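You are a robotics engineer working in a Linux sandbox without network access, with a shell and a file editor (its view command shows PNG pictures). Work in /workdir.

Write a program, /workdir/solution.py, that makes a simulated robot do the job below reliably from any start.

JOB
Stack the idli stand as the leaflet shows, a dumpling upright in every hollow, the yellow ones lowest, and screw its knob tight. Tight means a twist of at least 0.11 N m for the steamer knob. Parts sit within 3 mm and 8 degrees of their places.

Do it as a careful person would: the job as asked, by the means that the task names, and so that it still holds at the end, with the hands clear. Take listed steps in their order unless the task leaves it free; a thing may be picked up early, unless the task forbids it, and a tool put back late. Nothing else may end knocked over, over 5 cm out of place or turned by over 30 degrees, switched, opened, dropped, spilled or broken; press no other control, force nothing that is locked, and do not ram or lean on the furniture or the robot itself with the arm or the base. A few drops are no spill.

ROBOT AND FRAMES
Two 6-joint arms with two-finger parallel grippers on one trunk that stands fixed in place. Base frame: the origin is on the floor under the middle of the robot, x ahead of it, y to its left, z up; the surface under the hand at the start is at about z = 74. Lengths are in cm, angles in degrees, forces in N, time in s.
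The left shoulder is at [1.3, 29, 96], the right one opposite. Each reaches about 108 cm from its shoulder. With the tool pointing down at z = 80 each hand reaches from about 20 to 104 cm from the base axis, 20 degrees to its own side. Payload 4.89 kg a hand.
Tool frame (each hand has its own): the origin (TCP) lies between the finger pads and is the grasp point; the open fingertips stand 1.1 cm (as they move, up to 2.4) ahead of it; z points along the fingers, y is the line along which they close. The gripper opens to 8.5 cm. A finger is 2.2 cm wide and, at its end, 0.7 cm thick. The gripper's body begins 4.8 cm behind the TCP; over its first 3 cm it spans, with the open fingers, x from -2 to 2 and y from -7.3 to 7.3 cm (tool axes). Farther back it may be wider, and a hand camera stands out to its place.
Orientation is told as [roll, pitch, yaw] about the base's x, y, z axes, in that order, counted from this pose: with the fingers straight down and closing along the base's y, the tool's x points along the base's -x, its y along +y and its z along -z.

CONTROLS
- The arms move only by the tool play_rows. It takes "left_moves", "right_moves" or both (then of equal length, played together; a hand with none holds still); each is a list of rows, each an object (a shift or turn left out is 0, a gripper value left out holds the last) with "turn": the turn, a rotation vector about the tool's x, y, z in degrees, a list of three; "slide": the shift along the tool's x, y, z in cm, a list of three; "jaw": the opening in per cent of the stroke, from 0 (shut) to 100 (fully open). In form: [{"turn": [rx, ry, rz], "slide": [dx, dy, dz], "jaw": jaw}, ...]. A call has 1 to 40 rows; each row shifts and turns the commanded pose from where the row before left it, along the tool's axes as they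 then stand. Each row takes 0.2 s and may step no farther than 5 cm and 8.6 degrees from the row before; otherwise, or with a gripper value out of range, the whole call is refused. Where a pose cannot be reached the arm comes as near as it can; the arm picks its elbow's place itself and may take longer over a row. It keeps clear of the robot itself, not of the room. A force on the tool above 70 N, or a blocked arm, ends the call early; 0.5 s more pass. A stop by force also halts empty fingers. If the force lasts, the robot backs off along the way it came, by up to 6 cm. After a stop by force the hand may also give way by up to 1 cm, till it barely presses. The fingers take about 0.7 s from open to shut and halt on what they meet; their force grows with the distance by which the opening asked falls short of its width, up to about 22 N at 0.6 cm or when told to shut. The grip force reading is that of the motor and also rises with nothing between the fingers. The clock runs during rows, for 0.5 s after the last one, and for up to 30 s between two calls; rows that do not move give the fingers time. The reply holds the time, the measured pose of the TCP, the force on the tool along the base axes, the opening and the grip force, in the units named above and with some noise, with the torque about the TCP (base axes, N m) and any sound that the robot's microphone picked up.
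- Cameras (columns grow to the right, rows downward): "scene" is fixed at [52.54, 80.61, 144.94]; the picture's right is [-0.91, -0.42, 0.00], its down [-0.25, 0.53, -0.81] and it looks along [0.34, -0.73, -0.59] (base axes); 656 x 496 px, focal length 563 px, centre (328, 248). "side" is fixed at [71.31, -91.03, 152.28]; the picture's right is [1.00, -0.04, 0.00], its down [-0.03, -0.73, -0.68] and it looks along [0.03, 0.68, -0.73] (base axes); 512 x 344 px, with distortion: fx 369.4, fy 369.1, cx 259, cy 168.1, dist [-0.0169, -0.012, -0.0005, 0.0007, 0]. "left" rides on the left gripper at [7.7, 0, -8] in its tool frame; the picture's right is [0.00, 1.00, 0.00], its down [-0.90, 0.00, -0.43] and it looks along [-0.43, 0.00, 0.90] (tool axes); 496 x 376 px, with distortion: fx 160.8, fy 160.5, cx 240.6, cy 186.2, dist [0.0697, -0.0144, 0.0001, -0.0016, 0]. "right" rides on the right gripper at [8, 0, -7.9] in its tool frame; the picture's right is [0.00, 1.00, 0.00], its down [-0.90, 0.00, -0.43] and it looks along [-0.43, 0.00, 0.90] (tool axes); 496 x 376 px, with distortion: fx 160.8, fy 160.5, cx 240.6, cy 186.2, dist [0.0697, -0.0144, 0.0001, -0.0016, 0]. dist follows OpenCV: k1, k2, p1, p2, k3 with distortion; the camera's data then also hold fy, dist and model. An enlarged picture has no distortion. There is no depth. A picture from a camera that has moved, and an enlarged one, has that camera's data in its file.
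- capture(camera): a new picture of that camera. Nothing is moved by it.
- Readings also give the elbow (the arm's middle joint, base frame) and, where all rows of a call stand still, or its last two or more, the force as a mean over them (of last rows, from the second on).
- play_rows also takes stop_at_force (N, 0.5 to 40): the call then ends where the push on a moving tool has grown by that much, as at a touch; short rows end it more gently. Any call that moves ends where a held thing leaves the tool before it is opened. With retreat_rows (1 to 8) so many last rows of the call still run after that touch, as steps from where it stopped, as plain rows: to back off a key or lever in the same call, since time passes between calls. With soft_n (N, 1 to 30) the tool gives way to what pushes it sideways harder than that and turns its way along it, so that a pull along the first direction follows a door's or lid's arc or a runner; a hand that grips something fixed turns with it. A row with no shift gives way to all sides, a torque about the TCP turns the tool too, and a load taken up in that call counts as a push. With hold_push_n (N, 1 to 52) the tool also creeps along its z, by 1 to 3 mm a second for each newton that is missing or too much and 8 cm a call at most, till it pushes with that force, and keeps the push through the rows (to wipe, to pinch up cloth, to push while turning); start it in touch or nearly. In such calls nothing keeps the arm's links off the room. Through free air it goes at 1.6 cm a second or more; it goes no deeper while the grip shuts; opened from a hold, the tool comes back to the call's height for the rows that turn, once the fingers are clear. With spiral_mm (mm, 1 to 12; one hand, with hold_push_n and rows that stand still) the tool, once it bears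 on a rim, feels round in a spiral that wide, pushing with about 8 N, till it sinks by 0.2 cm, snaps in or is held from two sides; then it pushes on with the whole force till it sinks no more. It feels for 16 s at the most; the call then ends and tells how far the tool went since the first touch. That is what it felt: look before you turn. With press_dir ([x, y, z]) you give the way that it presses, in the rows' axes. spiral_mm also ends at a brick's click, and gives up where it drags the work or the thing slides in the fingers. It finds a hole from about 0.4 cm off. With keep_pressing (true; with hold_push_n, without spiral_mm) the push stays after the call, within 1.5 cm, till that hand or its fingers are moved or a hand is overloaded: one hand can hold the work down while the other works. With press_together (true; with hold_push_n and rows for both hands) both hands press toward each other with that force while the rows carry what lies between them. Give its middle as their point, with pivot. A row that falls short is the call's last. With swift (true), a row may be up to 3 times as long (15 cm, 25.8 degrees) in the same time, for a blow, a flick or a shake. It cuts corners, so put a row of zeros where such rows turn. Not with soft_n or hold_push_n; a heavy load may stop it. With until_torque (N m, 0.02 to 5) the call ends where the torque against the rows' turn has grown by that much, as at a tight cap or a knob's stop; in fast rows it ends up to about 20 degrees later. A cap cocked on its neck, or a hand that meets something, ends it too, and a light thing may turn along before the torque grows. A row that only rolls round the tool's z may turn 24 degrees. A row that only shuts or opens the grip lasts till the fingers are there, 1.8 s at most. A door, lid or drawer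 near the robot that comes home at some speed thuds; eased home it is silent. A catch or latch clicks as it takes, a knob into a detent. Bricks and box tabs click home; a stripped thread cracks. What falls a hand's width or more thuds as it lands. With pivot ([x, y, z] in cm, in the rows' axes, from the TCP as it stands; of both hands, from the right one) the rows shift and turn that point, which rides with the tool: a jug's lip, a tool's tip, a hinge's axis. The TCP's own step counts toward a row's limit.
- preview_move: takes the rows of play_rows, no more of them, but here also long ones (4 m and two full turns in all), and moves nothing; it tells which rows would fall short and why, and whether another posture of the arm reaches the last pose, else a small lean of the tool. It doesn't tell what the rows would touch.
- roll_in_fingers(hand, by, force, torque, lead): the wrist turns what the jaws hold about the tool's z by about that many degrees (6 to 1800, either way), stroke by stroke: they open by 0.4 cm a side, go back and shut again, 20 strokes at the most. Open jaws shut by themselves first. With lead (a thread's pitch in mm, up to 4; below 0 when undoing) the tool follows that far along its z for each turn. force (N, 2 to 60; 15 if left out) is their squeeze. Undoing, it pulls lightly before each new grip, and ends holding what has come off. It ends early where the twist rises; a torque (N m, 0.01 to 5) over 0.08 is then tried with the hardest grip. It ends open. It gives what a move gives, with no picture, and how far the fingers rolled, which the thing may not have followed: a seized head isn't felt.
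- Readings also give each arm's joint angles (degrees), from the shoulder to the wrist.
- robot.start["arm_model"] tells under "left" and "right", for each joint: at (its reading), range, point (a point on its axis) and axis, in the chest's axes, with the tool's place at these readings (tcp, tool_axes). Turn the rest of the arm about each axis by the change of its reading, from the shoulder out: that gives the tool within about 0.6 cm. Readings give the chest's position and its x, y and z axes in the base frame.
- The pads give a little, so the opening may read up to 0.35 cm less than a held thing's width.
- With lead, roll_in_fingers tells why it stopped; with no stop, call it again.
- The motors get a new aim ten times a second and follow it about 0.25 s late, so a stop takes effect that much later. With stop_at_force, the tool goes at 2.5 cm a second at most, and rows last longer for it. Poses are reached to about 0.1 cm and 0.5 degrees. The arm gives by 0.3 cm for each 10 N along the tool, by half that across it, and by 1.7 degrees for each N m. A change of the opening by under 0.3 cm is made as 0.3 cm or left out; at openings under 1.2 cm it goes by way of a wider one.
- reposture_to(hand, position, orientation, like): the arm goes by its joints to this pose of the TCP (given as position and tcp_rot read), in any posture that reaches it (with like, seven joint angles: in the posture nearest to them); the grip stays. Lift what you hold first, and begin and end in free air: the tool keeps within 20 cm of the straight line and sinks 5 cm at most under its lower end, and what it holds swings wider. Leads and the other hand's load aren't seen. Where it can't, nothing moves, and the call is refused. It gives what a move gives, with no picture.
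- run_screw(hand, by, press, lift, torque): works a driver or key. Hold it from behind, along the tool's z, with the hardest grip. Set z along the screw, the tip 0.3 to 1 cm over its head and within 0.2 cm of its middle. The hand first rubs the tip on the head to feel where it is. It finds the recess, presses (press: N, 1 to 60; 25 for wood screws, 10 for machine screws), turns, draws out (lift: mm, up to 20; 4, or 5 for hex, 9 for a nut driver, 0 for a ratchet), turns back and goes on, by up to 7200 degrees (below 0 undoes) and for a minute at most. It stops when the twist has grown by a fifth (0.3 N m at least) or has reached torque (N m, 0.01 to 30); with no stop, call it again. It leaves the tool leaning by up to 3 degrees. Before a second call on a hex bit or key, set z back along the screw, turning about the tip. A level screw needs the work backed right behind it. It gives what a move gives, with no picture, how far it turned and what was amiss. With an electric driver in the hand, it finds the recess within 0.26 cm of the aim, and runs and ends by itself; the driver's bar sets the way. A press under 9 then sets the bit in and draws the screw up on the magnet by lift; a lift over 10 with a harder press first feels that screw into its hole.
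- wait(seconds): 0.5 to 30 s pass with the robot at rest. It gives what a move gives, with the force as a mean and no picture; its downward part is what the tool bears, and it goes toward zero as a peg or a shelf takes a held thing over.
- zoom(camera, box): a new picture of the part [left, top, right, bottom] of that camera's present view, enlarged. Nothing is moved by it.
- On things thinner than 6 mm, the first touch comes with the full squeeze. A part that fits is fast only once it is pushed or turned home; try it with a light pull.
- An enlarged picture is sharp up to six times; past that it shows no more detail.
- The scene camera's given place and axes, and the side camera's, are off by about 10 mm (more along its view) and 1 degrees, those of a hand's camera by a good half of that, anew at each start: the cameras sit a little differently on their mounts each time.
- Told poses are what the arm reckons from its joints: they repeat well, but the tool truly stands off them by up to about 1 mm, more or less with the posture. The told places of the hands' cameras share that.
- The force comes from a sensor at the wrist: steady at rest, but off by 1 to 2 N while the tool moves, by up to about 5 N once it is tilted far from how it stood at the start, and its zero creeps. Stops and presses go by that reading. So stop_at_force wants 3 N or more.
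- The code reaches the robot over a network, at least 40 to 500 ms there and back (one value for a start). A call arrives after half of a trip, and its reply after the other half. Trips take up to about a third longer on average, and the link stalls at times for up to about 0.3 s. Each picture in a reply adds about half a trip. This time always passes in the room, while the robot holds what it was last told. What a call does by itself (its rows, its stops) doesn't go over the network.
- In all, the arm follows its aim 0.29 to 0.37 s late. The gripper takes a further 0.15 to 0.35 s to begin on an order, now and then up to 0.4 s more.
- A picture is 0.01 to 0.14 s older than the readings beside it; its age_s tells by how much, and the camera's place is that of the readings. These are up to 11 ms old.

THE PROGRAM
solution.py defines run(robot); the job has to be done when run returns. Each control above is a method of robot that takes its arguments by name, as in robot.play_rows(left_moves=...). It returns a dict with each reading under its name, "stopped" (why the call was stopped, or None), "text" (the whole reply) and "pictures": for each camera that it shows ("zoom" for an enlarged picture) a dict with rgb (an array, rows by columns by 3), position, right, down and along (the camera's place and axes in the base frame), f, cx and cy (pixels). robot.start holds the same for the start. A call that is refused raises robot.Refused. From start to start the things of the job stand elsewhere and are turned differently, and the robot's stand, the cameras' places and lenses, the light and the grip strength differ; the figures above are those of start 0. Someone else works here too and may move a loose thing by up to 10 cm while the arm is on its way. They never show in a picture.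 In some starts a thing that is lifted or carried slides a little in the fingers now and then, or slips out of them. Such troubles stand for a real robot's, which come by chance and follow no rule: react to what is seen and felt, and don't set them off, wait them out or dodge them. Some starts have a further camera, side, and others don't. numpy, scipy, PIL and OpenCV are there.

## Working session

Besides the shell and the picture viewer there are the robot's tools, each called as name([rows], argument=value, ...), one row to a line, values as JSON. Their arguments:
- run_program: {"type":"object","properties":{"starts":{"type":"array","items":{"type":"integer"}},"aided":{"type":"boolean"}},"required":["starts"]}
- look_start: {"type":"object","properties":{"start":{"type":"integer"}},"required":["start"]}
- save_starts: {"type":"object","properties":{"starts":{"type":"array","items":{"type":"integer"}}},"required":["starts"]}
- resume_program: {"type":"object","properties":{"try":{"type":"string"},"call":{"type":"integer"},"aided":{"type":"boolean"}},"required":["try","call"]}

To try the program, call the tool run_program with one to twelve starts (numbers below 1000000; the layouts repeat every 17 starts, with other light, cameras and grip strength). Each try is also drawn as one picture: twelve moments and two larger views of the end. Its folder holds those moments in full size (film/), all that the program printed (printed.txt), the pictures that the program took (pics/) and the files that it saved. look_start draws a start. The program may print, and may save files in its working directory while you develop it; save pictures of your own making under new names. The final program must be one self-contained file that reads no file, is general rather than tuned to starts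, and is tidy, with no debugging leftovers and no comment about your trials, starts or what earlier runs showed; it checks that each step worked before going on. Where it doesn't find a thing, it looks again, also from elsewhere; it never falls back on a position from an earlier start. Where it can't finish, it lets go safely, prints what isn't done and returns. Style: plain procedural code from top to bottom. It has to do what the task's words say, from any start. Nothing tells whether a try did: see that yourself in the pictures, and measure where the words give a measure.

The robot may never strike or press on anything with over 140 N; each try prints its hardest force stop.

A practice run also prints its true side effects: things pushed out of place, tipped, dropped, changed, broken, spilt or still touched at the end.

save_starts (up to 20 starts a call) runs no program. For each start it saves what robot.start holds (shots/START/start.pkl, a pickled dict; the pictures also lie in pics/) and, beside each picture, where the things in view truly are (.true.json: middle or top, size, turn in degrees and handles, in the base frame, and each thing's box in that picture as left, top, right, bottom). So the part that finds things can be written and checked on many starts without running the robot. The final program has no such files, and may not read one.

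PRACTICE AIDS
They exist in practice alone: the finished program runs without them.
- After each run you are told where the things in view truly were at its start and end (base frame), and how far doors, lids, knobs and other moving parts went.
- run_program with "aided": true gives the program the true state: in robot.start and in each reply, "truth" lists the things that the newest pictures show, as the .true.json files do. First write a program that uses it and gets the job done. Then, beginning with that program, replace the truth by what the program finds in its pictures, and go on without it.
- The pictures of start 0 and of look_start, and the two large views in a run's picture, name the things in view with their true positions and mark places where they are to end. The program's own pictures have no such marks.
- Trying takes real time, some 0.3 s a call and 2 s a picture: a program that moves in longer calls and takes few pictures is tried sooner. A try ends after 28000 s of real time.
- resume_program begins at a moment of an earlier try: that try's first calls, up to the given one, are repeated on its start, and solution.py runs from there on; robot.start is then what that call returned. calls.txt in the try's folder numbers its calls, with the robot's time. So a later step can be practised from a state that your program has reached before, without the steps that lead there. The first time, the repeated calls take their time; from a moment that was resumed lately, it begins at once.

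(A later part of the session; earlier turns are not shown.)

```bash
cd /workdir && cat src/50_survey.py src/60_shapes.py
```

```text
# ---------------------------------------------------------------- finding the things

def hues(rgb):
    """Masks of the table's red, the board's green, the yellow dough and all that has no colour."""
    smooth = cv2.GaussianBlur(rgb, (0, 0), 0.8) + 2
    red, warm = np.log(smooth[..., 0] / smooth[..., 1]), np.log(smooth[..., 1] / smooth[..., 2])
    return {"red": (red > 0.2) & (warm < 0.55 * red), "green": red < -0.14,
            "yellow": (warm > 0.5) & (red > -0.05) & (red < 0.42), "grey": (red > -0.12) & (red < 0.15) & (warm < 0.26)}


def chart(views, height):
    """The table at a height, put together from the views that look most steeply down: colours, seen cells, places."""
    grid = np.stack(np.meshgrid(np.arange(40, 130, CELL), np.arange(-90, 75, CELL), [S["table"] + height]), -1)[:, :, 0]
    rgb, nearest = np.zeros(grid.shape, np.float32), np.full(grid.shape[:2], np.inf)
    for view in views:
        pixels = project(view, grid)
        away = np.linalg.norm(grid - view["camera"][:3, 3], axis=-1)
        better = usable(view, pixels) & (away < nearest)
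        rgb[better], nearest[better] = sample(view["rgb"], pixels)[better], away[better]
    return rgb, np.isfinite(nearest), grid


def charted(mask, points):
    """What a chart's mask holds at places."""
    cells = (np.asarray(points)[..., 1::-1] - [-90, 40]) / CELL
    return ndimage.map_coordinates(mask.astype(np.uint8), np.moveaxis(cells, -1, 0), order=0) > 0


def hull_of(mask):
    """The convex hull of a mask's broad parts."""
    broad = cv2.morphologyEx(mask.astype(np.uint8), cv2.MORPH_OPEN, disc(2.5 / CELL))
    hull = np.zeros_like(broad)
    if broad.any():
        cv2.fillConvexPoly(hull, cv2.convexHull(cv2.findNonZero(broad)), 1)
    return hull > 0


def filled(mask, largest):
    """A mask with its holes filled, up to so many cells in size."""
    labels, _ = ndimage.label(~mask)
    return mask | (np.bincount(labels.ravel()) <= largest)[labels]


def discs_in(mask, cell, smallest):
    """The largest discs that fit into a mask without much overlap, as (row, column, radius)."""
    room = cv2.distanceTransform(np.pad(mask, 1).astype(np.uint8), cv2.DIST_L2, 0)[1:-1, 1:-1] * cell
    peaks = np.argwhere((room >= smallest) & (room == cv2.dilate(room, disc(0.6 * smallest / cell))))
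    discs = []
    for row, column in sorted(peaks, key=lambda peak: -room[tuple(peak)]):
        if all(np.hypot(row - r, column - c) * cell > radius + 0.3 * room[row, column] for r, c, radius in discs):
            discs.append((row, column, room[row, column]))
    return discs


def find_furniture(views):
    """Notes how far the table reaches and where the leaflet stands."""
    rgb, seen, grid = chart(views, 0.0)
    hue = hues(rgb)
    S["top"] = hull_of(hue["red"] & seen)
    rest = filled(hue["grey"] & seen, 12 / CELL ** 2) & S["top"]
    for thing in large_things(views):
        rest &= np.linalg.norm(grid[..., :2] - thing["at"][:2], axis=-1) > outline_of(thing)[0][2] + 1.2
    labels, count = ndimage.label(cv2.morphologyEx(rest.astype(np.uint8), cv2.MORPH_OPEN, disc(2.5 / CELL)))
    if count:
        card = grid[labels == 1 + np.bincount(labels.ravel())[1:].argmax()]
        edge = card[card[:, 0] < card[:, 0].min() + 5]
        S["leaflet"] = (edge[:, 0].min(), edge[:, 1].min(), edge[:, 1].max())


def large_things(views):
    """The plates and the foot that views show whole."""
    rgb, seen, grid = chart(views, 1.2)
    steel = filled(hues(rgb)["grey"] & seen, 12 / CELL ** 2)
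    things = []
    for row, column, radius in discs_in(steel, CELL, 5.5):
        place = grid[row, column]
        ring = place + (radius + 1.3) * np.array([heading(a) for a in range(0, 360, 5)])
        bare = charted(hues(rgb)["red"] | hues(rgb)["green"], ring).mean()
        if bare > 0.45 and charted(seen, ring).mean() > 0.9 and radius < 10.5:
            things.append({"kind": "plate" if radius > 7.8 else "foot", "at": place})
    return things


def small_things(view):
    """The dumplings, spacers and knob that a view shows whole."""
    middle = onto_plane(view, np.array(view["free"].shape[::-1]) / 2, at_height((0, 0), 1.7))
    rgb, valid, grid = flatten(view, frame(middle), 34, 0.1)
    grid, hue, eye = grid + middle, hues(rgb), view["camera"][:3, 3]
    behind = eye + (grid - eye) * (eye[2] - S["table"]) / (eye[2] - middle[2])
    light = cv2.GaussianBlur(rgb[..., 1], (0, 0), 0.8)
    if not (hue["red"] & valid).any():
        return []
    light /= np.median(rgb[hue["red"] & valid][:, 0])
    grey = filled(hue["grey"] & valid, 120) & charted(S["top"], behind)
    things = []
    for colour, mask in (("yellow", filled(hue["yellow"] & valid, 120)), ("grey", grey)):
        for row, column, radius in discs_in(mask, 0.1, 0.55 if colour == "grey" else 1.1):
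            if radius > 2.3 or not 30 < min(row, column) <= max(row, column) < len(grid) - 31:
                continue
            near = np.s_[row - 30:row + 31, column - 30:column + 31]
            out = np.linalg.norm(grid[near] - grid[row, column], axis=-1)
            ring = (out > radius + 0.5) & (out < radius + 1.0)
            if not valid[near][out < radius + 1.0].all() or mask[near][ring].mean() > 0.35:
                continue
            shade = np.median(light[near][out < 0.9 * radius])
            bore = light[near][out < 0.45].min() / np.median(light[near][(out > 0.5) & (out < 0.85)])
            kind = ("round" if colour == "yellow" else "spacer" if radius < 1.4 and bore < 0.5
                    else "knob" if shade < 1.05 and 0.9 < radius < 1.6 else "pointed" if radius > 1.3 else "stray")
            if not behind_stand(eye, grid[row, column], 0.5):
                things.append({"kind": kind, "at": grid[row, column]})
    return things


def behind_stand(eye, point, margin):
    """Whether the stand, as it is stacked by now, comes within a margin of the line of sight to a point."""
    if "foot" not in S:
        return False
    line = np.linspace(point, eye, 80)
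    out, height = np.hypot(*(line - S["foot"]["at"])[:, :2].T) - margin, line[:, 2] - S["table"]
    plates = S["tiers"][-1]["deck"] + RIM_HEIGHT if S["tiers"] else 0.0
    return bool((((out < SPACER_RADIUS) & (height < ROD_HEIGHT + 2)) | ((out < PLATE_RADIUS) & (height < plates))).any())


def note_board(views):
    rgb, seen, grid = chart(views, BOARD_HEIGHT)
    S["green"] = np.where(seen, hues(rgb)["green"] & S["top"], S.get("green", False))
    cells = grid[hull_of(cv2.morphologyEx(S["green"].astype(np.uint8), cv2.MORPH_CLOSE, disc(2 / CELL)))]
    if len(cells):
        middle, size, turn = cv2.minAreaRect(cells[:, :2].astype(np.float32))
        S["board"] = (frame(at_height(middle, BOARD_HEIGHT), turn * UP), np.array(size) / 2 + 0.9)


def note_things(found, gone):
    """Takes found things into the list. Listed things that were not found again are dropped where gone says so."""
    kept = []
    for thing in found:
        twins = [old for old in S["things"] if old["kind"] == thing["kind"] and span(old["at"], thing["at"]) < 2.6]
        if not twins:
            S["things"].append(thing)
        twin = min(twins, key=lambda old: span(old["at"], thing["at"]), default=thing)
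        if not any(twin is other for other in kept):
            twin["at"] = thing["at"]
            kept.append(twin)
    S["things"] = [old for old in S["things"]
                   if old["kind"] == "foot" or any(old is other for other in kept) or not gone(old)]


def loose_plates(views):
    return [thing for thing in large_things(views)
            if thing["kind"] == "plate" and not (S["tiers"] and span(thing["at"], S["foot"]["at"]) < 8)]


def survey_views(shift=(0, 0)):
    """Pictures of the whole table, from above everything that stands on it."""
    views = []
    for hand, spots in (("left", ((70, 14), (70, 40), (98, 40), (98, 14))),
                        ("right", ((70, -12), (70, -36), (70, -60), (98, -60), (98, -36), (98, -12)))):
        for x, y in np.add(spots, shift):
            eye = at_height((x - (20 if x < 84 else 8), y), LEAFLET_HEIGHT + 14)
            views.append(go_and_see(hand, at_height((x, y), 2), eye, 19, pitches=(0, 20, 40)))
    return [view for view in views if view is not None]


def take_stock(views):
    """Lists the things anew from pictures of the whole table."""
    find_furniture(views)
    note_board(views)
    found = [(span(view["camera"][:3, 3], thing["at"]), thing) for view in views for thing in small_things(view)]
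    note_things(loose_plates(views) + [thing for _, thing in sorted(found, key=lambda pair: pair[0])], lambda old: True)


def scan(hand, place, radius=16):
    """Looks at the table round a place from above, and brings the list of things up to date there."""
    place = at_height(place, 1.7)
    lean = heading(bearing(place - S["foot"]["at"])) * (10 if S["tiers"] and span(place, S["foot"]["at"]) < 16 else 0)
    view = go_and_see(hand, place, at_height(place + lean - [4, 0, 0], 2.2 * radius + 2), radius, pitches=(20, 0, 40))
    if view is None:
        raise Failed("the %s hand cannot look at %s" % (hand, np.round(place)))
    note_board([view])
    note_things(loose_plates([view]) + small_things(view),
                lambda old: span(old["at"], place) < (radius - 12 if old["kind"] == "plate" else radius - 4))
    return view


def get_bearings():
    """Surveys the table, calibrates both hand cameras on a plate and lists the things."""
    done = set()
    for shift in ((0, 0), (-5, 8), (4, -8)):
        views = survey_views(shift)
        for hand in set(HANDS) - done:
            S["white"][hand] = white_of(np.vstack([view["raw"] for view in views if view["hand"] == hand]))
        views = [corrected(view) for view in views]
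        find_furniture(views)
        plates = sorted(loose_plates(views), key=lambda plate: np.linalg.norm(plate["at"][:2]))
        for hand in HANDS:
            if hand not in done and plates and calibrate(hand, at_height(plates[0]["at"], DECK_HEIGHT)):
                done.add(hand)
        views = [corrected(view) for view in views]
        feet = [thing for thing in large_things(views) if thing["kind"] == "foot"]
        if len(done) == 2 and feet:
            S["table"] = np.mean(S["decks"]) - DECK_HEIGHT
            S["foot"] = feet[0]
            S["things"] = [S["foot"]]
            take_stock(views)
            return
    raise Failed("the foot or the plates were not found")


# ---------------------------------------------------------------- measuring the small things

def facing(view, point):
    """A pose at a point whose x-y plane faces the camera."""
    along = unit(point - view["camera"][:3, 3])
    right = unit(np.cross(view["camera"][:3, 1], along))
    pose = frame(point)
    pose[:3, :3] = np.column_stack([right, np.cross(along, right), along])
    return pose


def spokes(view, pose, length):
    """Points on spokes round a pose's middle, their pixels, and how sharply the colour changes along them."""
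    points = apply(pose, np.array([heading(a) for a in range(0, 360, 5)])[:, None] * np.arange(0, length, 0.01)[:, None])
    pixels = project(view, points)
    colour = ndimage.gaussian_filter1d(sample(view["rgb"], pixels), 3.0, axis=1)
    return points, pixels, np.gradient(colour, axis=1) / np.sqrt(colour + 10)


def outline(view, point, kind):
    """Lines of sight that graze a dumpling or the knob near a point."""
    pose, hue = facing(view, point), hues(view["rgb"])
    own, other = (hue["yellow"], hue["grey"]) if kind == "round" else (hue["grey"], hue["yellow"])
    own = filled(own, 400).astype(np.float32)
    for _ in range(2):
        points, pixels, change = spokes(view, pose, 3.4)
        inside, valid = sample(own, pixels) > 0.5, usable(view, pixels)
        clear = valid & ~inside & (sample(other.astype(np.float32), pixels) < 0.5)
        sharp = np.linalg.norm(change - 0.75 * change.mean(-1, keepdims=True), axis=-1)
        edges = [points[i, end - 18 + sharp[i, end - 18:end + 8].argmax()] for i, end in enumerate(inside.argmin(1))
                 if 25 < end < 310 and clear[i, end + 10:end + 30].all() and valid[i, end - 25:end].all()]
        if len(edges) < 12:
            return np.zeros((0, 3))
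        if len(edges) > 45:
            pose[:3, 3] = np.mean(edges, axis=0)
    return unit(np.array(edges) - view["camera"][:3, 3])


def depth_in(kind, across, up):
    """How far points lie outside a turned shape; they are given by their distance from its axis and their height."""
    nearest = np.inf
    for profile in PROFILES[kind]:
        corners = np.array(profile)
        normals = unit(np.diff(corners, axis=0)[:, ::-1] * [1, -1])
        beyond = across[..., None] * normals[:, 0] + up[..., None] * normals[:, 1] - (corners[1:] * normals).sum(1)
        nearest = np.minimum(nearest, beyond.max(-1))
    return nearest


def grazing(kind, middle, axis, eyes, ways):
    """By how much lines of sight miss grazing a shape."""
    closest = eyes - middle - ((eyes - middle) * ways).sum(1, keepdims=True) * ways
    points = closest[:, None] + np.linspace(-1.9, 1.9, 20)[:, None] * ways[:, None]
    up = points @ axis
    return depth_in(kind, np.sqrt(np.maximum((points ** 2).sum(-1) - up ** 2, 0)), up + WAIST[kind]).min(1)


def meeting(eyes, ways):
    """The point nearest to some lines."""
    across = np.eye(3) - ways[:, :, None] * ways[:, None]
    return np.linalg.lstsq(across.sum(0), np.einsum("nij,nj->i", across, eyes), rcond=None)[0]


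def fit_shape(kind, views, guesses, axes):
    """Fits a shape to its outlines, starting from each of some axes: the misfit, the axis, and its middle in each view."""
    ways = [outline(view, guess, kind) for view, guess in zip(views, guesses)]
    if min(len(way) for way in ways) < 20:
        return None
    owner = np.concatenate([np.full(len(way), i) for i, way in enumerate(ways)])
    eyes, ways = np.array([view["camera"][:3, 3] for view in views])[owner], np.vstack(ways)
    planes = np.array([facing(view, guess) for view, guess in zip(views, guesses)])

    def middles(q):
        return planes[:, :3, 3] + np.einsum("nij,nj->ni", planes[:, :3, :2], q[3:].reshape(-1, 2))

    def errors(q):
        return np.append(grazing(kind, middles(q)[owner], unit(q[:3]), eyes, ways), np.linalg.norm(q[:3]) - 1)

    fits, shifts = [], np.zeros(2 * len(views))
    for axis in axes:
        q = np.append(axis, shifts)
        for loss, scale in (("soft_l1", 0.06), ("cauchy", 0.03)):
            fit = least_squares(errors, q, loss=loss, f_scale=scale, max_nfev=10, xtol=1e-4)
            q = fit.x
        shifts = q[3:]
        fits.append((np.sqrt(2 * fit.cost / len(ways)), unit(q[:3]), middles(q)))
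    S["dbg"] = fits
    return min(fits, key=lambda fit: fit[0])


def rings(view, pose, radii, reach, cell):
    """Finds concentric circles on a pose's x-y plane within reach of its middle: their middle, and a score up to 1."""
    rgb, valid, grid = flatten(view, pose, max(radii) + reach + 4 * cell, cell)
    light = cv2.GaussianBlur(np.sqrt(rgb[..., 1] + 5), (0, 0), 1.2)
    dx, dy = (cv2.Sobel(light, cv2.CV_32F, *order) / 8 * cv2.erode(valid.astype(np.uint8), disc(2)) for order in ((1, 0), (0, 1)))
    soft = dx * dx + dy * dy + 0.05 ** 2
    ticks = np.arange(-int(max(radii) / cell + 3), int(max(radii) / cell + 3) + 1)
    angle, out = np.arctan2(ticks[:, None], ticks), np.hypot(ticks[:, None], ticks)
    band = sum(np.exp(-(out - radius / cell) ** 2 / 2) / radius for radius in radii)
    score = sum(cv2.filter2D(field / soft, -1, (band * wave(2 * angle) / band.sum()).astype(np.float32))
                for field, wave in ((dx * dx - dy * dy, np.cos), (2 * dx * dy, np.sin)))
    score[np.linalg.norm(grid, axis=-1) > reach] = -1
    top = np.maximum(score - 0.93 * score.max(), 0)
    top *= np.linalg.norm(grid - grid.reshape(-1, 3)[score.argmax()], axis=-1) < 4 * cell
    return apply(pose, (grid * top[..., None]).sum((0, 1)) / max(top.sum(), 1e-9)), float(score.max())
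```

```bash
cd /workdir && cat src/70_handling.py; cat dev/dbg.py dev/r1.py dev/r2.py dev/off.py dev/show.py
```

```text
# ---------------------------------------------------------------- picking up and putting down

def hands_for(place):
    return sorted(HANDS, key=lambda hand: span(S["shoulder"][hand], place) + (8 if hand == "left" else 0))


def room_for(hand, pose, opening, skip, lift=6.0):
    """The clearance at a pose and on the way down to it; below zero if the arm does not reach that far."""
    if not (reachable(hand, pose) and reachable(hand, shifted(pose, lift * UP))):
        return -9.0
    room = clearance(hand, pose, opening, skip)
    if room > 0:
        way = glide(hand, drawn_in(hand, raised(pose)), shifted(pose, lift * UP)) + [shifted(pose, lift / 2 * UP)]
        room = min([room] + [clearance(hand, step, opening, skip) for step in way])
    return room


def best_pose(hand, poses, opening, skip, enough=1.0, least=0.25):
    """Of some poses, one with room round it that stretches the arm and turns the wrist little. Or None."""
    def effort(pose):
        stretch, twist, _, _ = posture(hand, pose)
        return abs(twist - posture(hand, S["aim"][hand])[1]) + 12 * max(0, stretch - 74) + 2 * max(0, abs(twist) - 145)

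    best, most = None, least
    for pose in sorted((pose for pose in poses if reachable(hand, pose)), key=effort):
        room = room_for(hand, pose, opening, skip)
        if room >= enough:
            return pose
        if room > most + 0.1 * (best is not None):
            best, most = pose, room
    return best


def all_round(place, pitch, point):
    return [tool_pose(place, 0, pitch, yaw, point) for yaw in range(0, 360, 10)]


def drop_from_list(thing):
    S["things"] = [other for other in S["things"] if other is not thing]


def listed(*kinds):
    return [thing for thing in S["things"] if thing["kind"] in kinds]


def find(kind, suits=lambda thing: True):
    """A loose thing of a kind, just seen from above, the hand that saw it, and that view. Nearest the stand first."""
    for shift in ((0, 0), (-6, 9), (5, -9), None):
        for _ in range(6):
            things = [thing for thing in listed(kind) if suits(thing)]
            if not things:
                break
            thing = min(things, key=lambda thing: span(thing["at"], S["foot"]["at"]) + 200 * thing.get("misses", 0))
            hand = hands_for(thing["at"])[0]
            scan(hand, thing["at"], 22 if kind == "plate" else 16)
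            if any(thing is other for other in S["things"]):
                thing["misses"] = thing.get("misses", 0) + 1
                return thing, hand
        if shift is not None:
            take_stock(survey_views(shift))
    raise Failed("no %s was found" % kind)


def free_spots(hand, margin):
    """Bare places on the table, the handiest for a hand first."""
    spots = np.array([at_height((x, y), 0.5) for x in range(50, 110, 2) for y in range(-70, 60, 2)])
    inner = np.all([charted(S["top"], spots + (margin + 2) * heading(a)) for a in range(0, 360, 45)], axis=0)
    room = np.minimum(gaps(spots), board_gap(spots) + 1.0)
    room = np.minimum(room, np.linalg.norm((spots - S["foot"]["at"])[:, :2], axis=1) - PLATE_RADIUS - 1)
    cost = np.abs(np.linalg.norm((spots - S["shoulder"][hand])[:, :2], axis=1) - 70) - 3 * np.minimum(room, margin + 5)
    return [at_height(spots[i], 0) for i in np.argsort(cost) if inner[i] and room[i] > margin]


def lift(hand, height, step=2.5):
    move(hand, [shifted(S["aim"][hand], height * UP)], step)


# ---------------------------------------------------------------- the stand

def see_stand(hand):
    """The rod's tip as a hand's camera sees it from where it is, or None. Notes where the stand is."""
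    radius, height = (PLATE_RADIUS, S["tiers"][-1]["deck"] + RIM_HEIGHT) if S["tiers"] else (FOOT_RADIUS, 0.2)
    rim = at_height(S["foot"]["at"], height)
    for reach, cell in ((1.5, 0.06), (12.0, 0.1)):
        view = look(hand, rim, radius + reach)
        place, score = rings(view, frame(rim), [radius], reach, cell)
        trace(view, "stand", place - rim, score)
        if score > 0.4:
            break
    else:
        return None
    S["foot"]["at"] = place
    tip = at_height(place, ROD_HEIGHT)
    if span(place, rim) > 1.5:
        return None
    view = look(hand, tip, 1.0)
    place, score = rings(view, frame(tip), [TIP_RADIUS, ROD_RADIUS], 0.3, 0.0125)
    trace(view, "tip", place - tip, score)
    if score > 0.3:
        S["foot"]["at"] = tip = place
    return tip


def over_stand(hand, height, **options):
    """Takes a hand's camera over the rod and returns the rod's tip."""
    for _ in range(3):
        foot = S["foot"]["at"]
        pose = viewpoint(hand, at_height(foot, ROD_HEIGHT - 4), at_height(foot, height), 6, **options)
        if pose is None:
            raise Failed("the %s hand cannot look down on the stand" % hand)
        travel(hand, pose, opening=STROKE, beside="other_poses" in options)
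        tip = see_stand(hand)
        if tip is not None:
            return tip
    raise Failed("the stand was not found")


# ---------------------------------------------------------------- spacers

def spacer_top(view, guess, heights, reach):
    """The middle of a spacer's top, sought along the line of sight to a guess at some heights, and the score."""
    pixel = project(view, guess)
    found = [rings(view, frame(onto_plane(view, pixel, np.array([0, 0, z]))), [BORE_RADIUS, SPACER_RADIUS - 0.03], reach, 0.02)
             for z in heights]
    trace(view, "spacer", np.array([f[1] for f in found]))
    return max(found, key=lambda pair: pair[1])


def measure_spacer(hand, thing):
    """Looks straight down on a spacer and notes its length and the middle of its base."""
    tops = {base + height: (name, base) for name, height in SPACER_HEIGHT.items() for base in (0.0, BOARD_HEIGHT)}
    top = at_height(thing["at"], 3.2)
    view = go_and_see(hand, top, at_height(top, 24), 2.8)
    if view is None:
        raise Failed("a spacer cannot be seen")
    top, score = spacer_top(view, top, S["table"] + np.array(list(tops)), 1.6)
    if score < 0.4:
        raise Failed("a spacer does not stand where it was seen")
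    thing["length"], base = tops[min(tops, key=lambda height: abs(S["table"] + height - top[2]))]
    thing["at"] = at_height(top, base)


def take_spacer(length):
    """Picks up a spacer. Returns the hand, and the middle of the spacer's top in the tool's frame."""
    for _ in range(5):
        thing, hand = find("spacer", lambda thing: thing.get("length", length) == length)
        measure_spacer(hand, thing)
        if thing["length"] == length:
            break
        thing["misses"] = 0
    else:
        raise Failed("no %s spacer was found" % length)
    height, point = SPACER_HEIGHT[length], SPACER_GRIP[length]
    top = thing["at"] + height * UP
    grip = thing["at"] + SPACER_GRIP_HEIGHT[length] * UP
    for hand in hands_for(top):
        pose = best_pose(hand, all_round(grip, LEAN, point), 3.6, thing)
        if pose is not None and best_pose(hand, all_round(at_height(S["foot"]["at"], 14), LEAN, point), 3.6, S["foot"]) is not None:
            break
    else:
        raise Failed("there is no room to grip a spacer")
    travel(hand, shifted(pose, 3.5 * UP), opening=3.6)
    seen, score = spacer_top(look(hand, top, 2.0), top, [top[2]], 0.8)
    if score < 0.4:
        raise Failed("the spacer has moved")
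    pose = shifted(pose, seen - top)
    move(hand, [shifted(pose, 2.5 * UP)])
    touch_free(hand, pose)
    set_jaw(hand, 0.0)
    held = apply(np.linalg.inv(pose_of(hand)), seen)
    drop_from_list(thing)
    lift(hand, 5)
    check_grip(hand, 2 * SPACER_RADIUS)
    return hand, held


def touch_free(hand, pose, force=6.0):
    """A short, slow move on which nothing should be touched."""
    if follow(hand, [pose], 1.0, stop_at_force=force):
        raise Failed("the %s hand met something: %s" % (hand, S["reply"]["stopped"]))
    follow(hand, [pose])


def check_grip(hand, width):
    if abs(opening_of(hand) - width) > 0.3:
        raise Failed("the %s hand does not hold its part" % hand)


def put_spacer(length):
    """Threads a spacer on the rod and lets it down on the stack."""
    hand, held = take_spacer(length)
    height = SPACER_HEIGHT[length]
    low = max(S["stack"] + height + 0.3, ROD_HEIGHT - 9.3 + height - SPACER_GRIP_HEIGHT[length])
    for _ in range(3):
        end = best_pose(hand, all_round(at_height(S["foot"]["at"], low), LEAN, held), 3.0, "rod", least=-0.5)
        if end is None:
            raise Failed("there is no room to put the spacer on the rod")
        hover = shifted(end, (ROD_HEIGHT + height + 1.2 - low) * UP)
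        travel(hand, shifted(hover, 2.6 * heading(bearing(-hover[:3, 2]))), 3.0)
        tip = see_stand(hand)
        if tip is not None:
            break
    else:
        raise Failed("the stand was not found")
    top = apply(pose_of(hand), held)
    top, score = spacer_top(look(hand, top, 1.6), top, top[2] - np.arange(0, 1.3, 0.3), 0.5)
    check_grip(hand, 2 * SPACER_RADIUS)
    if score < 0.3:
        raise Failed("the spacer is not seen in the hand")
    hover = shifted(S["aim"][hand], tip - top + (height + 0.5) * UP)
    move(hand, [shifted(hover, 0.5 * UP), hover], 1.5)
    trace(look(hand, tip, 1.5), "hover")
    if follow(hand, [shifted(hover, -1.7 * UP)], 0.3, stop_at_force=4.0):
        trace(None, "spacer stopped", S["reply"]["text"])
        note(hand, S["robot"].play_rows(**{hand + "_moves": [{}, {}]}, hold_push_n=6, spiral_mm=4,
                                        press_dir=(-S["aim"][hand][2, :3]).tolist()))
        trace(None, "spiral", S["reply"]["text"])
        if pose_of(hand)[2, 3] > hover[2, 3] - 1.0:
            raise Failed("the spacer did not go on the rod")
    touch_free(hand, shifted(S["aim"][hand], (end[2, 3] - S["aim"][hand][2, 3]) * UP), 8.0)
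    check_grip(hand, 2 * SPACER_RADIUS)
    set_jaw(hand, 3.0)
    S["stack"] += height
    back = shifted(S["aim"][hand], -3.5 * S["aim"][hand][:3, 2])
    move(hand, [back, raised(back)], 3.0)
    trace(look(hand, at_height(tip, S["stack"]), 2), "spacer on")


# ---------------------------------------------------------------- plates

def rim_pose(middle, way, side):
    """The pose that grips a level plate's rim at a bearing from its middle, the camera to one side or the other."""
    grip = middle + (PLATE_RADIUS - 0.125) * heading(way) + RIM_GRIP_HEIGHT * UP
    return tool_pose(grip, -side * RIM_LEAN, 0, way - 90 * side, (0, 0, fingertip(0.5) - 0.45))


def rim_grips(hand, plate, thing):
    """The pose to take a plate and the plate's yaw on the stand, such that there is room at both ends. Or None."""
    middle = at_height(S["foot"]["at"], S["stack"] + DECK_THICKNESS)
    yaw, choices = bearing(plate[:3, 0]), []
    home = bearing(S["shoulder"][hand] - middle)
    for side in (1, -1):
        ends = []
        for way in home + np.arange(-75, 76, 5):
            pose = rim_pose(middle, way, side)
            high = shifted(pose, (S["table"] + ROD_HEIGHT + 3 - middle[2]) * UP)
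            if reachable(hand, pose) and reachable(hand, high) and clearance(hand, pose, 2.0, "rod") > 0.5:
                stretch, twist, _, _ = posture(hand, high)
                ends.append((way, abs(way - home) + 8 * max(0, stretch - 75) + max(0, abs(twist) - 140)))
        for end, cost in ends:
            for quarter in range(0, 360, 90 if S["tiers"] else 15):
                final = S["tiers"][0]["yaw"] if S["tiers"] else yaw
                pose = rim_pose(plate[:3, 3], end - final + yaw + quarter, side)
                if reachable(hand, pose):
                    stretch, twist, _, _ = posture(hand, pose)
                    turn = abs(wrap(yaw - final + quarter))
                    choices.append((cost + turn / 3 + 4 * max(0, stretch - 75) + max(0, abs(twist) - 140), pose, final - quarter))
    for enough in (0.8, 0.3):
        for _, pose, final in sorted(choices, key=lambda choice: choice[0]):
            if room_for(hand, pose, 2.0, thing) > enough:
                return pose, final
    return None


def take_plate():
    """Picks up a plate by its rim. Returns the hand, the plate's pose in the tool's frame and its yaw on the stand."""
    thing, _ = find("plate")
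    for hand in sorted(HANDS, key=lambda hand: span(S["shoulder"][hand], thing["at"]) - (10 if hand == "left" else 0)):
        middle = at_height(thing["at"], DECK_HEIGHT)
        view = go_and_see(hand, middle, at_height(middle, 34), PLATE_RADIUS + 1)
        plate = view and plate_pose(view, frame(middle), 2.0)
        if plate is None:
            continue
        trace(view, "plate", plate[:3, 3], bearing(plate[:3, 0]))
        plate = frame(onto_plane(view, project(view, plate[:3, 3]), middle), bearing(plate[:3, 0]) * UP)
        grip = rim_grips(hand, plate, thing)
        if grip is not None:
            break
    else:
        raise Failed("a plate cannot be gripped")
    pose, yaw = grip
    travel(hand, pose @ frame((0, 0, -3.0)), opening=2.0)
    view = look(hand, plate[:3, 3], PLATE_RADIUS)
    seen = plate_pose(view, plate, 0.8, turns=[-3, 0, 3])
    trace(view, "before grip", None if seen is None else seen[:3, 3] - plate[:3, 3])
    if seen is None:
        raise Failed("the plate has moved")
    touch_free(hand, shifted(pose, seen[:3, 3] - plate[:3, 3]))
    set_jaw(hand, 0.0)
    held = np.linalg.inv(pose_of(hand)) @ seen
    drop_from_list(thing)
    lift(hand, 4, 1.0)
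    S["load"][hand] = apply(held, [PLATE_RADIUS * heading(way) for way in range(0, 360, 20)])
    return hand, plate_in_hand(hand, held), yaw


def plate_in_hand(hand, held):
    """The pose of the held plate in the tool's frame, seen anew."""
    check_grip(hand, 0.5)
    plate = pose_of(hand) @ held
    view = look(hand, plate[:3, 3], PLATE_RADIUS)
    seen = plate_pose(view, plate, 1.2, level=False, turns=range(-6, 7, 3))
    trace(view, "in hand", None if seen is None else ((np.linalg.inv(plate) @ seen)[:3, 3], turn_of(np.linalg.inv(plate) @ seen)), opening_of(hand))
    return held if seen is None else np.linalg.inv(view["tool"]) @ seen


def put_plate():
    """Threads a plate on the rod while the other hand watches from above, and lets it down on the stack."""
    hand, held, yaw = take_plate()
    watcher = other_hand(hand)

    def holding(place, height):
        return frame(at_height(place, height), yaw * UP) @ np.linalg.inv(held)

    hover = holding(S["foot"]["at"], ROD_HEIGHT + 2.5)
    aside = shifted(hover, 13 * heading(bearing(hover[:3, 3] - S["foot"]["at"])))
    travel(hand, aside, 2.5)
    held = plate_in_hand(hand, held)
    tip = over_stand(watcher, ROD_HEIGHT + 27, other_poses=[hover, aside, raised(hover)])
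    move(hand, [holding(tip, ROD_HEIGHT + 2.5), holding(tip, ROD_HEIGHT + 1.0)], 2.0)
    held = plate_in_hand(hand, held)
    move(hand, [holding(tip, ROD_HEIGHT + 1.0)], 1.0)
    for _ in range(4):
        plate = pose_of(hand) @ held
        view = look(watcher, plate[:3, 3], PLATE_RADIUS)
        seen = plate_pose(view, plate, 1.0, level=False, turns=[0])
        trace(view, "watch", None if seen is None else (seen[:3, 3] - tip, turn_of(np.linalg.inv(plate) @ seen)))
        view = look(watcher, plate[:3, 3], 1.2)
        hole, score = rings(view, frame(plate[:3, 3]), [BORE_RADIUS], 0.6, 0.0125)
        trace(view, "hole", hole - tip, score)
        if span(hole, tip) < 0.04:
            break
        move(hand, [shifted(S["aim"][hand], (tip - hole) * [1, 1, 0])])
    stopped = follow(hand, [shifted(S["aim"][hand], -2.5 * UP)], 0.3, stop_at_force=4.0)
    trace(look(watcher, plate[:3, 3], PLATE_RADIUS), "threaded", stopped, reading(hand, "force"))
    held = plate_in_hand(hand, held)
    park(watcher)
    deck = S["stack"] + DECK_THICKNESS
    touch_free(hand, shifted(S["aim"][hand], (S["table"] + deck + 0.1 - (pose_of(hand) @ held)[2, 3]) * UP), 6.0)
    held = plate_in_hand(hand, held)
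    set_jaw(hand, 2.0)
    S["load"][hand] = np.zeros((0, 3))
    S["tiers"].append({"deck": deck, "yaw": yaw, "filled": []})
    S["stack"] = deck
    back = S["aim"][hand] @ frame((0, 0, -3.5))
    move(hand, [back], 1.0)
    view = look(hand, at_height(tip, deck), PLATE_RADIUS)
    seen = plate_pose(view, frame(at_height(tip, deck), yaw * UP), 1.0, level=False, turns=range(-8, 9, 2))
    trace(view, "plate on", None if seen is None else (seen[:3, 3] - at_height(tip, deck), turn_of(frame(turn=-yaw * UP) @ seen)))


import pickle, time, os
np.set_printoptions(precision=2,suppress=True,linewidth=200,legacy='1.25')
D={'n':0,'calls':0,'log':None}
def save(view,name,**kw):
    if view is None: return
    v={k:x for k,x in view.items() if k not in('rgb','free','raw')}; v.update(kw); v['white']=S['white'][view['hand']].copy()
    v['png']=cv2.imencode('.png',view['raw'][:,:,::-1])[1]
    pickle.dump(v,open(name+'.pkl','wb'))
def fmt(a):
    if isinstance(a,(float,np.floating)): return '%.2f'%a
    if isinstance(a,tuple): return ' '.join(fmt(x) for x in a)
    return str(a)
def trace(view,name,*args):
    D['n']+=1
    save(view,'v%03d_%s'%(D['n'],name.replace(' ','_')),args=args)
    if D['log'] is None: D['log']=open('log.txt','w')
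    D['log'].write('%d c%d t%.0f %s %s\n'%(D['n'],D['calls'],S['reply'].get('time_s',0),name,fmt(args))); D['log'].flush()
class Counting:
    def __init__(s,r): s.r=r; s.start=r.start; s.Refused=r.Refused
    def __getattr__(s,n):
        f=getattr(s.r,n)
        def g(**k):
            D['calls']+=1; r=f(**k)
            if 'truth' in r: D['truth']=r['truth']
            if r.get('stopped') or 'sound' in r.get('text','').lower(): trace(None,'REPLY',n,str(r.get('stopped'))[:70],[l for l in r['text'].split('\n') if 'sound' in l.lower()],[(r.get(h+'_opening'),r.get(h+'_grasp_force'),r.get(h+'_force')) for h in HANDS])
            return r
        return g
def checkpoint(name):
    st={k:v for k,v in S.items() if k not in('robot','reply') and not isinstance(k,tuple)}
    st['lens']={h:{k:(v if k!='rgb' else v[:,:,:1]*0) for k,v in S['robot'].start['pictures'][h].items()} for h in HANDS}
    pickle.dump((st,D['calls']),open('state_%s.pkl'%name,'wb')); trace(None,'CHECKPOINT',name)
def restore(robot,path):
    st,calls=pickle.load(open(path,'rb')); S.clear(); S.update(st); S['robot']=Counting(robot); D['calls']=calls
    S['robot'].start=dict(robot.start,pictures=st['lens']); S['reply']=S['robot'].wait(seconds=0.5)
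def run(robot):
    set_up(Counting(robot))
    get_bearings(); trace(None,'table',S['table'],S['leaflet'],[(t['kind'][:2],t['at'][:2].round().tolist()) for t in S['things']])
    checkpoint('a')
    put_spacer('short'); checkpoint('b')
    put_plate(); checkpoint('c')
    for k in ('knob','round','pointed'):
        t=listed(k)[0]; c=at_height(t['at'],1.5); hand=hands_for(c)[0]; way=bearing(S['shoulder'][hand]-c)
        for a in (-40,40):
            trace(go_and_see(hand,c,at_height(c+25*heading(way+a),16.5),3,pitches=(-30,-20),yaws=way+a+180+np.arange(-20,21,10)),k,c)
    put_spacer('long'); checkpoint('d')
    put_plate(); checkpoint('e')
    over_stand('right',36)
def run(robot):
    restore(robot,'/workdir/runs/010_start31/state_b.pkl')
    hand='left'; thing=min(listed('plate'),key=lambda t:t['at'][1]); mid=at_height(thing['at'],1.5)
    view=go_and_see(hand,mid,at_height(mid,34),10); plate=plate_pose(view,frame(mid),2)
    for az,lean,dz,tt in [(0,25,0.3,0.45),(15,25,0.3,0.45),(30,25,0.3,0.45),(45,25,0.3,0.45),(45,10,0.3,0.45),(45,25,0.3,0.7),(0,25,0.3,0.7),(0,10,0.3,0.3),(45,25,0.5,0.4),(0,25,0.5,0.4)]:
        plate=frame(at_height(plate[:3,3],1.5),bearing(plate[:3,0])*UP)
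        way=90+wrap(bearing(plate[:3,0])+az-90,90); g=np.array([0,0,fingertip(0.5)-tt])
        pose=tool_pose(plate[:3,3]+9.025*heading(way)+dz*UP,-lean,0,way-90,g)
        if az==0 and lean==25 and tt==0.45: travel(hand,pose@frame((0,0,-3)),opening=2.0)
        else: move(hand,glide(hand,S['aim'][hand],shifted(pose@frame((0,0,-3)),2*UP))+[pose@frame((0,0,-3))],opening=2.0)
        st=follow(hand,[pose],1.0,stop_at_force=4); set_jaw(hand,0); held=np.linalg.inv(pose_of(hand))@plate
        out=['az %d lean %d dz %.1f tt %.2f stop %d'%(az,lean,dz,tt,st)]
        def meas():
            v=look(hand,(pose_of(hand)@held)[:3,3],9)
            p,sc=track_plate(v,[v['tool']@frame(g,(a,0,0))@frame(-g)@held for a in range(-30,31,2)])
            h=np.linalg.inv(v['tool'])@p; gp=apply(np.linalg.inv(h),(0,0,fingertip(0.5)))
            out.append('[sc %.2f rel %.1f side %.1f tip r%.2f z%.2f op %.2f F%.0f]'%(sc,np.degrees(np.arctan2(h[1,2],-h[2,2])),np.degrees(np.arcsin(h[0,2])),np.hypot(*gp[:2]),gp[2],opening_of(hand),reading(hand,'grasp_force'))); return h
        meas(); lift(hand,3.5,1.0); h=meas()
        lv=shifted(plate,4*UP)@np.linalg.inv(h); move(hand,[lv],1.0); h=meas()
        if follow(hand,[shifted(lv,10*UP),shifted(lv,[-8,0,10]),shifted(lv,10*UP),lv],3.0):
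            trace(None,'LOST',' '.join(out),S['reply']['text']); wait=S['robot'].wait(seconds=2); trace(None,'then',wait['left_opening'])
            view=go_and_see(hand,mid,at_height(mid,40),16); plate=plate_pose(view,frame(mid),7); travel(hand,rim_pose(plate[:3,3]+8*UP,90,1),opening=2.0); continue
        h=meas()
        follow(hand,[shifted(plate,2*UP)@np.linalg.inv(h),shifted(plate,0.1*UP)@np.linalg.inv(h)],0.7,stop_at_force=5); set_jaw(hand,2.0); move(hand,[S['aim'][hand]@frame((0,0,-3))])
        v=look(hand,plate[:3,3],9); p=plate_pose(v,plate,2.0,turns=range(-10,11,2))
        trace(v,'exp',' '.join(out),None if p is None else p[:3,3]-plate[:3,3])
        if p is None: return
        plate=p
import glob,pickle,sys,json,os
_src=''.join(open(f).read() for f in sorted(glob.glob('/workdir/src/*.py')))
exec(compile(_src,'src','exec'))
np.set_printoptions(precision=2,suppress=True,linewidth=200)
S.update(table=74.0,things=[],tiers=[],stack=1.2,load={h:np.zeros((0,3)) for h in HANDS},shoulder={'left':np.array([1.3,29,96]),'right':np.array([1.3,-29,96])})
def load(f):
    v=pickle.load(open(f,'rb')); v['raw']=cv2.imdecode(v['png'],1)[:,:,::-1]; v['rgb']=(v['raw']/v.get('white',1)).astype(np.float32); v['free']=free_of_hand(v); return v
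def bgr(v): return np.ascontiguousarray(np.clip(v['rgb'],0,255).astype(np.uint8)[:,:,::-1])
def mont(ims,cols,out='/tmp/v0.png',sc=1):
    h=max(i.shape[0] for i in ims);w=max(i.shape[1] for i in ims)
    ims=[cv2.copyMakeBorder(i,0,h-i.shape[0],0,w-i.shape[1],0) for i in ims]
    while len(ims)%cols: ims.append(ims[0]*0)
    m=np.vstack([np.hstack(ims[i:i+cols]) for i in range(0,len(ims),cols)])
    if sc!=1: m=cv2.resize(m,None,fx=sc,fy=sc,interpolation=cv2.INTER_AREA if sc<1 else cv2.INTER_CUBIC)
    cv2.imwrite(out,m)
def lastrun(): return sorted(glob.glob('/workdir/runs/*'),key=os.path.getmtime)[-1]
STARTS=(17,18,19,20,21,22,23,24,27,28,29,30)
def cload(st,name):
    v=load('/workdir/runs/009_start%d/%s.pkl'%(st,name)); err,w=pickle.load(open('/workdir/dev/cal.pkl','rb'))[st,v['hand']]
    v['camera']=v['told']@err; v['rgb']=v['rgb']/w.astype(np.float32); v['free']=free_of_hand(v); return v
def truth(st): return pickle.load(open('/workdir/runs/009_start%d/truth.pkl'%st,'rb'))
exec(open('/workdir/dev/off.py').read())
# usage: show.py RUN cols scale pattern...
run=sys.argv[1]; cols=int(sys.argv[2]); sc=float(sys.argv[3]); ims=[]
fs=sorted({f for p in sys.argv[4:] for f in glob.glob('/workdir/runs/%s/v%s.pkl'%(run,p))})
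for f in fs:
    im=cv2.resize(bgr(load(f)),None,fx=sc,fy=sc,interpolation=cv2.INTER_AREA); cv2.putText(im,(f.split('/')[-2][4:].replace('start','') +' ' if '*' in run else '')+os.path.basename(f)[1:-4],(2,12),0,0.42,(0,255,0)); ims.append(im)
mont(ims,cols)
```

```bash
cd /workdir; ls tools; ls runs/010_start31 | head -80; cat runs/010_start31/log.txt | cut -c1-260
```

```text
last.sh
mont.py
calls.txt
film
film.png
log.txt
pics
printed.txt
solution.py
state_a.pkl
state_b.pkl
v003_spacer.pkl
v004_spacer.pkl
v005_spacer.pkl
v006_stand.pkl
v007_tip.pkl
v008_spacer.pkl
v009_hover.pkl
v010_spacer_on.pkl
v012_plate.pkl
v013_before_grip.pkl
v014_in_hand.pkl
v015_in_hand.pkl
v016_stand.pkl
v017_tip.pkl
v018_in_hand.pkl
v019_watch.pkl
v020_hole.pkl
v021_watch.pkl
v022_hole.pkl
v023_watch.pkl
v024_hole.pkl
v025_watch.pkl
v026_hole.pkl
v027_threaded.pkl
v028_in_hand.pkl
1 c47 t98 table 73.98 107.25 -20.50 23.50 [('fo', [82.0, -3.0]), ('pl', [92.0, 26.0]), ('pl', [70.0, 16.0]), ('pl', [76.0, 40.0]), ('po', [89.0, -14.0]), ('ro', [97.0, -12.0]), ('kn', [97.0, -33.0]), ('sp', [85.0, 8.0]), ('po', [90.0, -27.0]), ('po', [80.0, -3
2 c47 t98 CHECKPOINT a
3 c52 t111 spacer [0.57 0.73 0.91 0.92]
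4 c56 t117 spacer [0.91 0.94 0.51 0.37]
5 c58 t121 spacer [0.89]
6 c65 t133 stand [-0.11  0.31  0.  ] 0.66
7 c66 t133 tip [ 0.03 -0.12  0.  ] 0.49
8 c67 t133 spacer [0.31 0.46 0.57 0.62 0.65]
9 c69 t136 hover 
10 c75 t150 spacer on 
11 c75 t150 CHECKPOINT b
12 c80 t161 plate [70.48 15.56 75.54] 9.58
13 c82 t169 before grip [0.05 0.09 0.04]
14 c87 t177 in hand None 0.48
15 c89 t182 in hand None 0.48
16 c91 t186 stand [-0.    0.11  0.  ] 0.98
17 c92 t186 tip [ 0.02 -0.07  0.  ] 0.48
18 c94 t190 in hand None 0.48
19 c96 t192 watch None
20 c97 t192 hole [-0.32  0.39  1.03] 0.26
21 c99 t194 watch [-0.09  0.13  3.98] [-14.8  -14.1    0.78]
22 c100 t194 hole [-0.03  0.1   1.02] 0.60
23 c102 t196 watch None
24 c103 t196 hole [-0.07 -0.03  1.04] 0.54
25 c105 t199 watch None
26 c106 t199 hole [-0.06 -0.04  1.04] 0.58
27 c109 t204 threaded False [-0.1 -0.3 -3. ]
28 c110 t204 in hand None 0.48
29 c112 t209 REPLY play_rows stopped in row 4 (left hand): the force on the tool changed by as much as was asked; the commanded pose now lies on the row's line, as far along as the tool got []
```

View /workdir/start0/pics/000_scene.png

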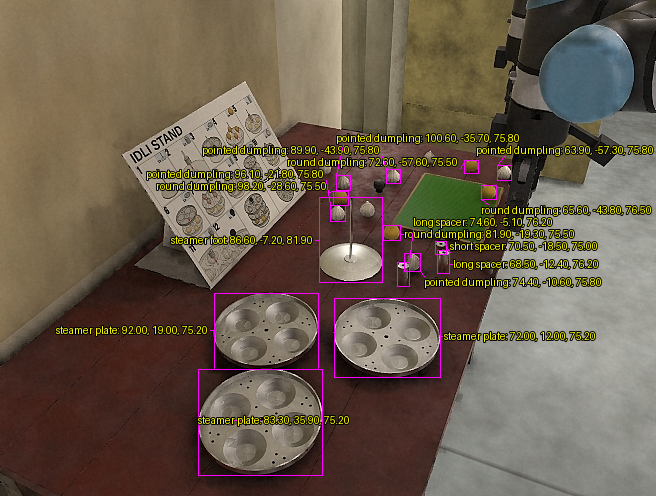

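```bash
cd /workdir && python3 dev/show.py 010_start31 4 0.62 013* 014* 015* 016* 018* 019* 020* 025* 026* 027* 028* 009*; cat runs/012_start31/log.txt | cut -c1-330
```

```text
1 c93 t186 exp az 0 lean 25 dz 0.3 tt 0.45 stop 0 [sc 0.72 rel -3.7 side -0.3 tip r8.89 z-0.02 op 0.48 F42] [sc 0.73 rel -3.7 side -0.3 tip r8.89 z-0.01 op 0.48 F43] [sc 0.75 rel -4.1 side -0.3 tip r8.89 z-0.01 op 0.48 F42] [sc 0.76 rel -4.2 side -0.3 tip r8.89 z-0.02 op 0.48 F42] [-0.06  0.04  0.06]
2 c107 t209 exp az 15 lean 25 dz 0.3 tt 0.45 stop 0 [sc 0.37 rel -1.9 side -0.8 tip r8.89 z0.25 op 0.28 F40] [sc 0.35 rel -1.5 side -1.7 tip r8.91 z0.27 op 0.28 F40] [sc 0.57 rel -3.8 side -0.9 tip r8.85 z0.03 op 0.23 F40] [sc 0.68 rel -4.5 side -0.4 tip r8.84 z-0.05 op 0.23 F39] [-0.03  0.07  0.01]
3 c121 t231 exp az 30 lean 25 dz 0.3 tt 0.45 stop 0 [sc 0.66 rel -4.0 side -0.3 tip r8.85 z-0.04 op 0.23 F40] [sc 0.65 rel -4.2 side -0.3 tip r8.85 z-0.05 op 0.23 F40] [sc 0.61 rel -4.6 side -0.3 tip r8.84 z-0.07 op 0.23 F39] [sc 0.61 rel -4.6 side -0.3 tip r8.83 z-0.06 op 0.23 F40] [-0.07  0.06  0.03]
4 c135 t255 exp az 45 lean 25 dz 0.3 tt 0.45 stop 0 [sc 0.67 rel -3.5 side -0.3 tip r8.90 z-0.04 op 0.48 F43] [sc 0.68 rel -3.7 side -0.3 tip r8.89 z-0.04 op 0.48 F42] [sc 0.70 rel -3.8 side -0.3 tip r8.90 z-0.03 op 0.48 F42] [sc 0.70 rel -4.0 side -0.3 tip r8.89 z-0.04 op 0.48 F42] [0.04 0.05 0.06]
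5 c149 t277 exp az 45 lean 10 dz 0.3 tt 0.45 stop 0 [sc 0.67 rel -5.7 side -0.2 tip r8.88 z-0.08 op 0.48 F42] [sc 0.67 rel -5.7 side -0.2 tip r8.88 z-0.09 op 0.48 F43] [sc 0.68 rel -5.6 side -0.1 tip r8.88 z-0.09 op 0.48 F42] [sc 0.67 rel -5.6 side -0.1 tip r8.88 z-0.09 op 0.48 F43] [ 0.   -0.01  0.05]
6 c163 t299 exp az 45 lean 25 dz 0.3 tt 0.70 stop 0 [sc 0.67 rel -24.9 side -0.4 tip r8.63 z-0.29 op 0.85 F45] [sc 0.67 rel -3.7 side -0.2 tip r8.89 z-0.05 op 0.48 F43] [sc 0.70 rel -3.8 side -0.2 tip r8.89 z-0.05 op 0.48 F42] [sc 0.70 rel -3.9 side -0.2 tip r8.90 z-0.03 op 0.48 F42] [0.01 0.1  0.03]
7 c177 t322 exp az 0 lean 25 dz 0.3 tt 0.70 stop 0 [sc 0.71 rel -3.6 side -0.2 tip r8.89 z-0.05 op 0.48 F42] [sc 0.71 rel -3.7 side -0.2 tip r8.89 z-0.05 op 0.48 F42] [sc 0.74 rel -3.9 side -0.2 tip r8.89 z-0.05 op 0.48 F43] [sc 0.74 rel -4.0 side -0.2 tip r8.89 z-0.05 op 0.48 F42] [-0.01  0.06  0.06]
8 c191 t344 exp az 0 lean 10 dz 0.3 tt 0.30 stop 0 [sc 0.75 rel -5.2 side -0.2 tip r8.88 z-0.03 op 0.48 F42] [sc 0.74 rel -5.2 side -0.2 tip r8.88 z-0.03 op 0.48 F42] [sc 0.72 rel -5.2 side -0.2 tip r8.89 z-0.03 op 0.48 F42] [sc 0.72 rel -5.1 side -0.3 tip r8.88 z-0.02 op 0.48 F42] [-0.03  0.07  0.04]
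9 c205 t367 exp az 45 lean 25 dz 0.5 tt 0.40 stop 0 [sc 0.73 rel -7.1 side 0.1 tip r8.89 z0.16 op 0.48 F43] [sc 0.73 rel -7.1 side 0.0 tip r8.89 z0.17 op 0.48 F43] [sc 0.73 rel -7.1 side 0.1 tip r8.89 z0.15 op 0.48 F42] [sc 0.73 rel -7.1 side 0.1 tip r8.89 z0.15 op 0.48 F43] [0.06 0.07 0.04]
10 c219 t390 exp az 0 lean 25 dz 0.5 tt 0.40 stop 0 [sc 0.74 rel -7.8 side -0.3 tip r8.87 z0.16 op 0.53 F43] [sc 0.73 rel -7.8 side -0.3 tip r8.88 z0.16 op 0.53 F43] [sc 0.74 rel -7.7 side -0.3 tip r8.88 z0.17 op 0.48 F43] [sc 0.73 rel -7.6 side -0.3 tip r8.88 z0.17 op 0.48 F43] [0.04 0.09 0.04]
```

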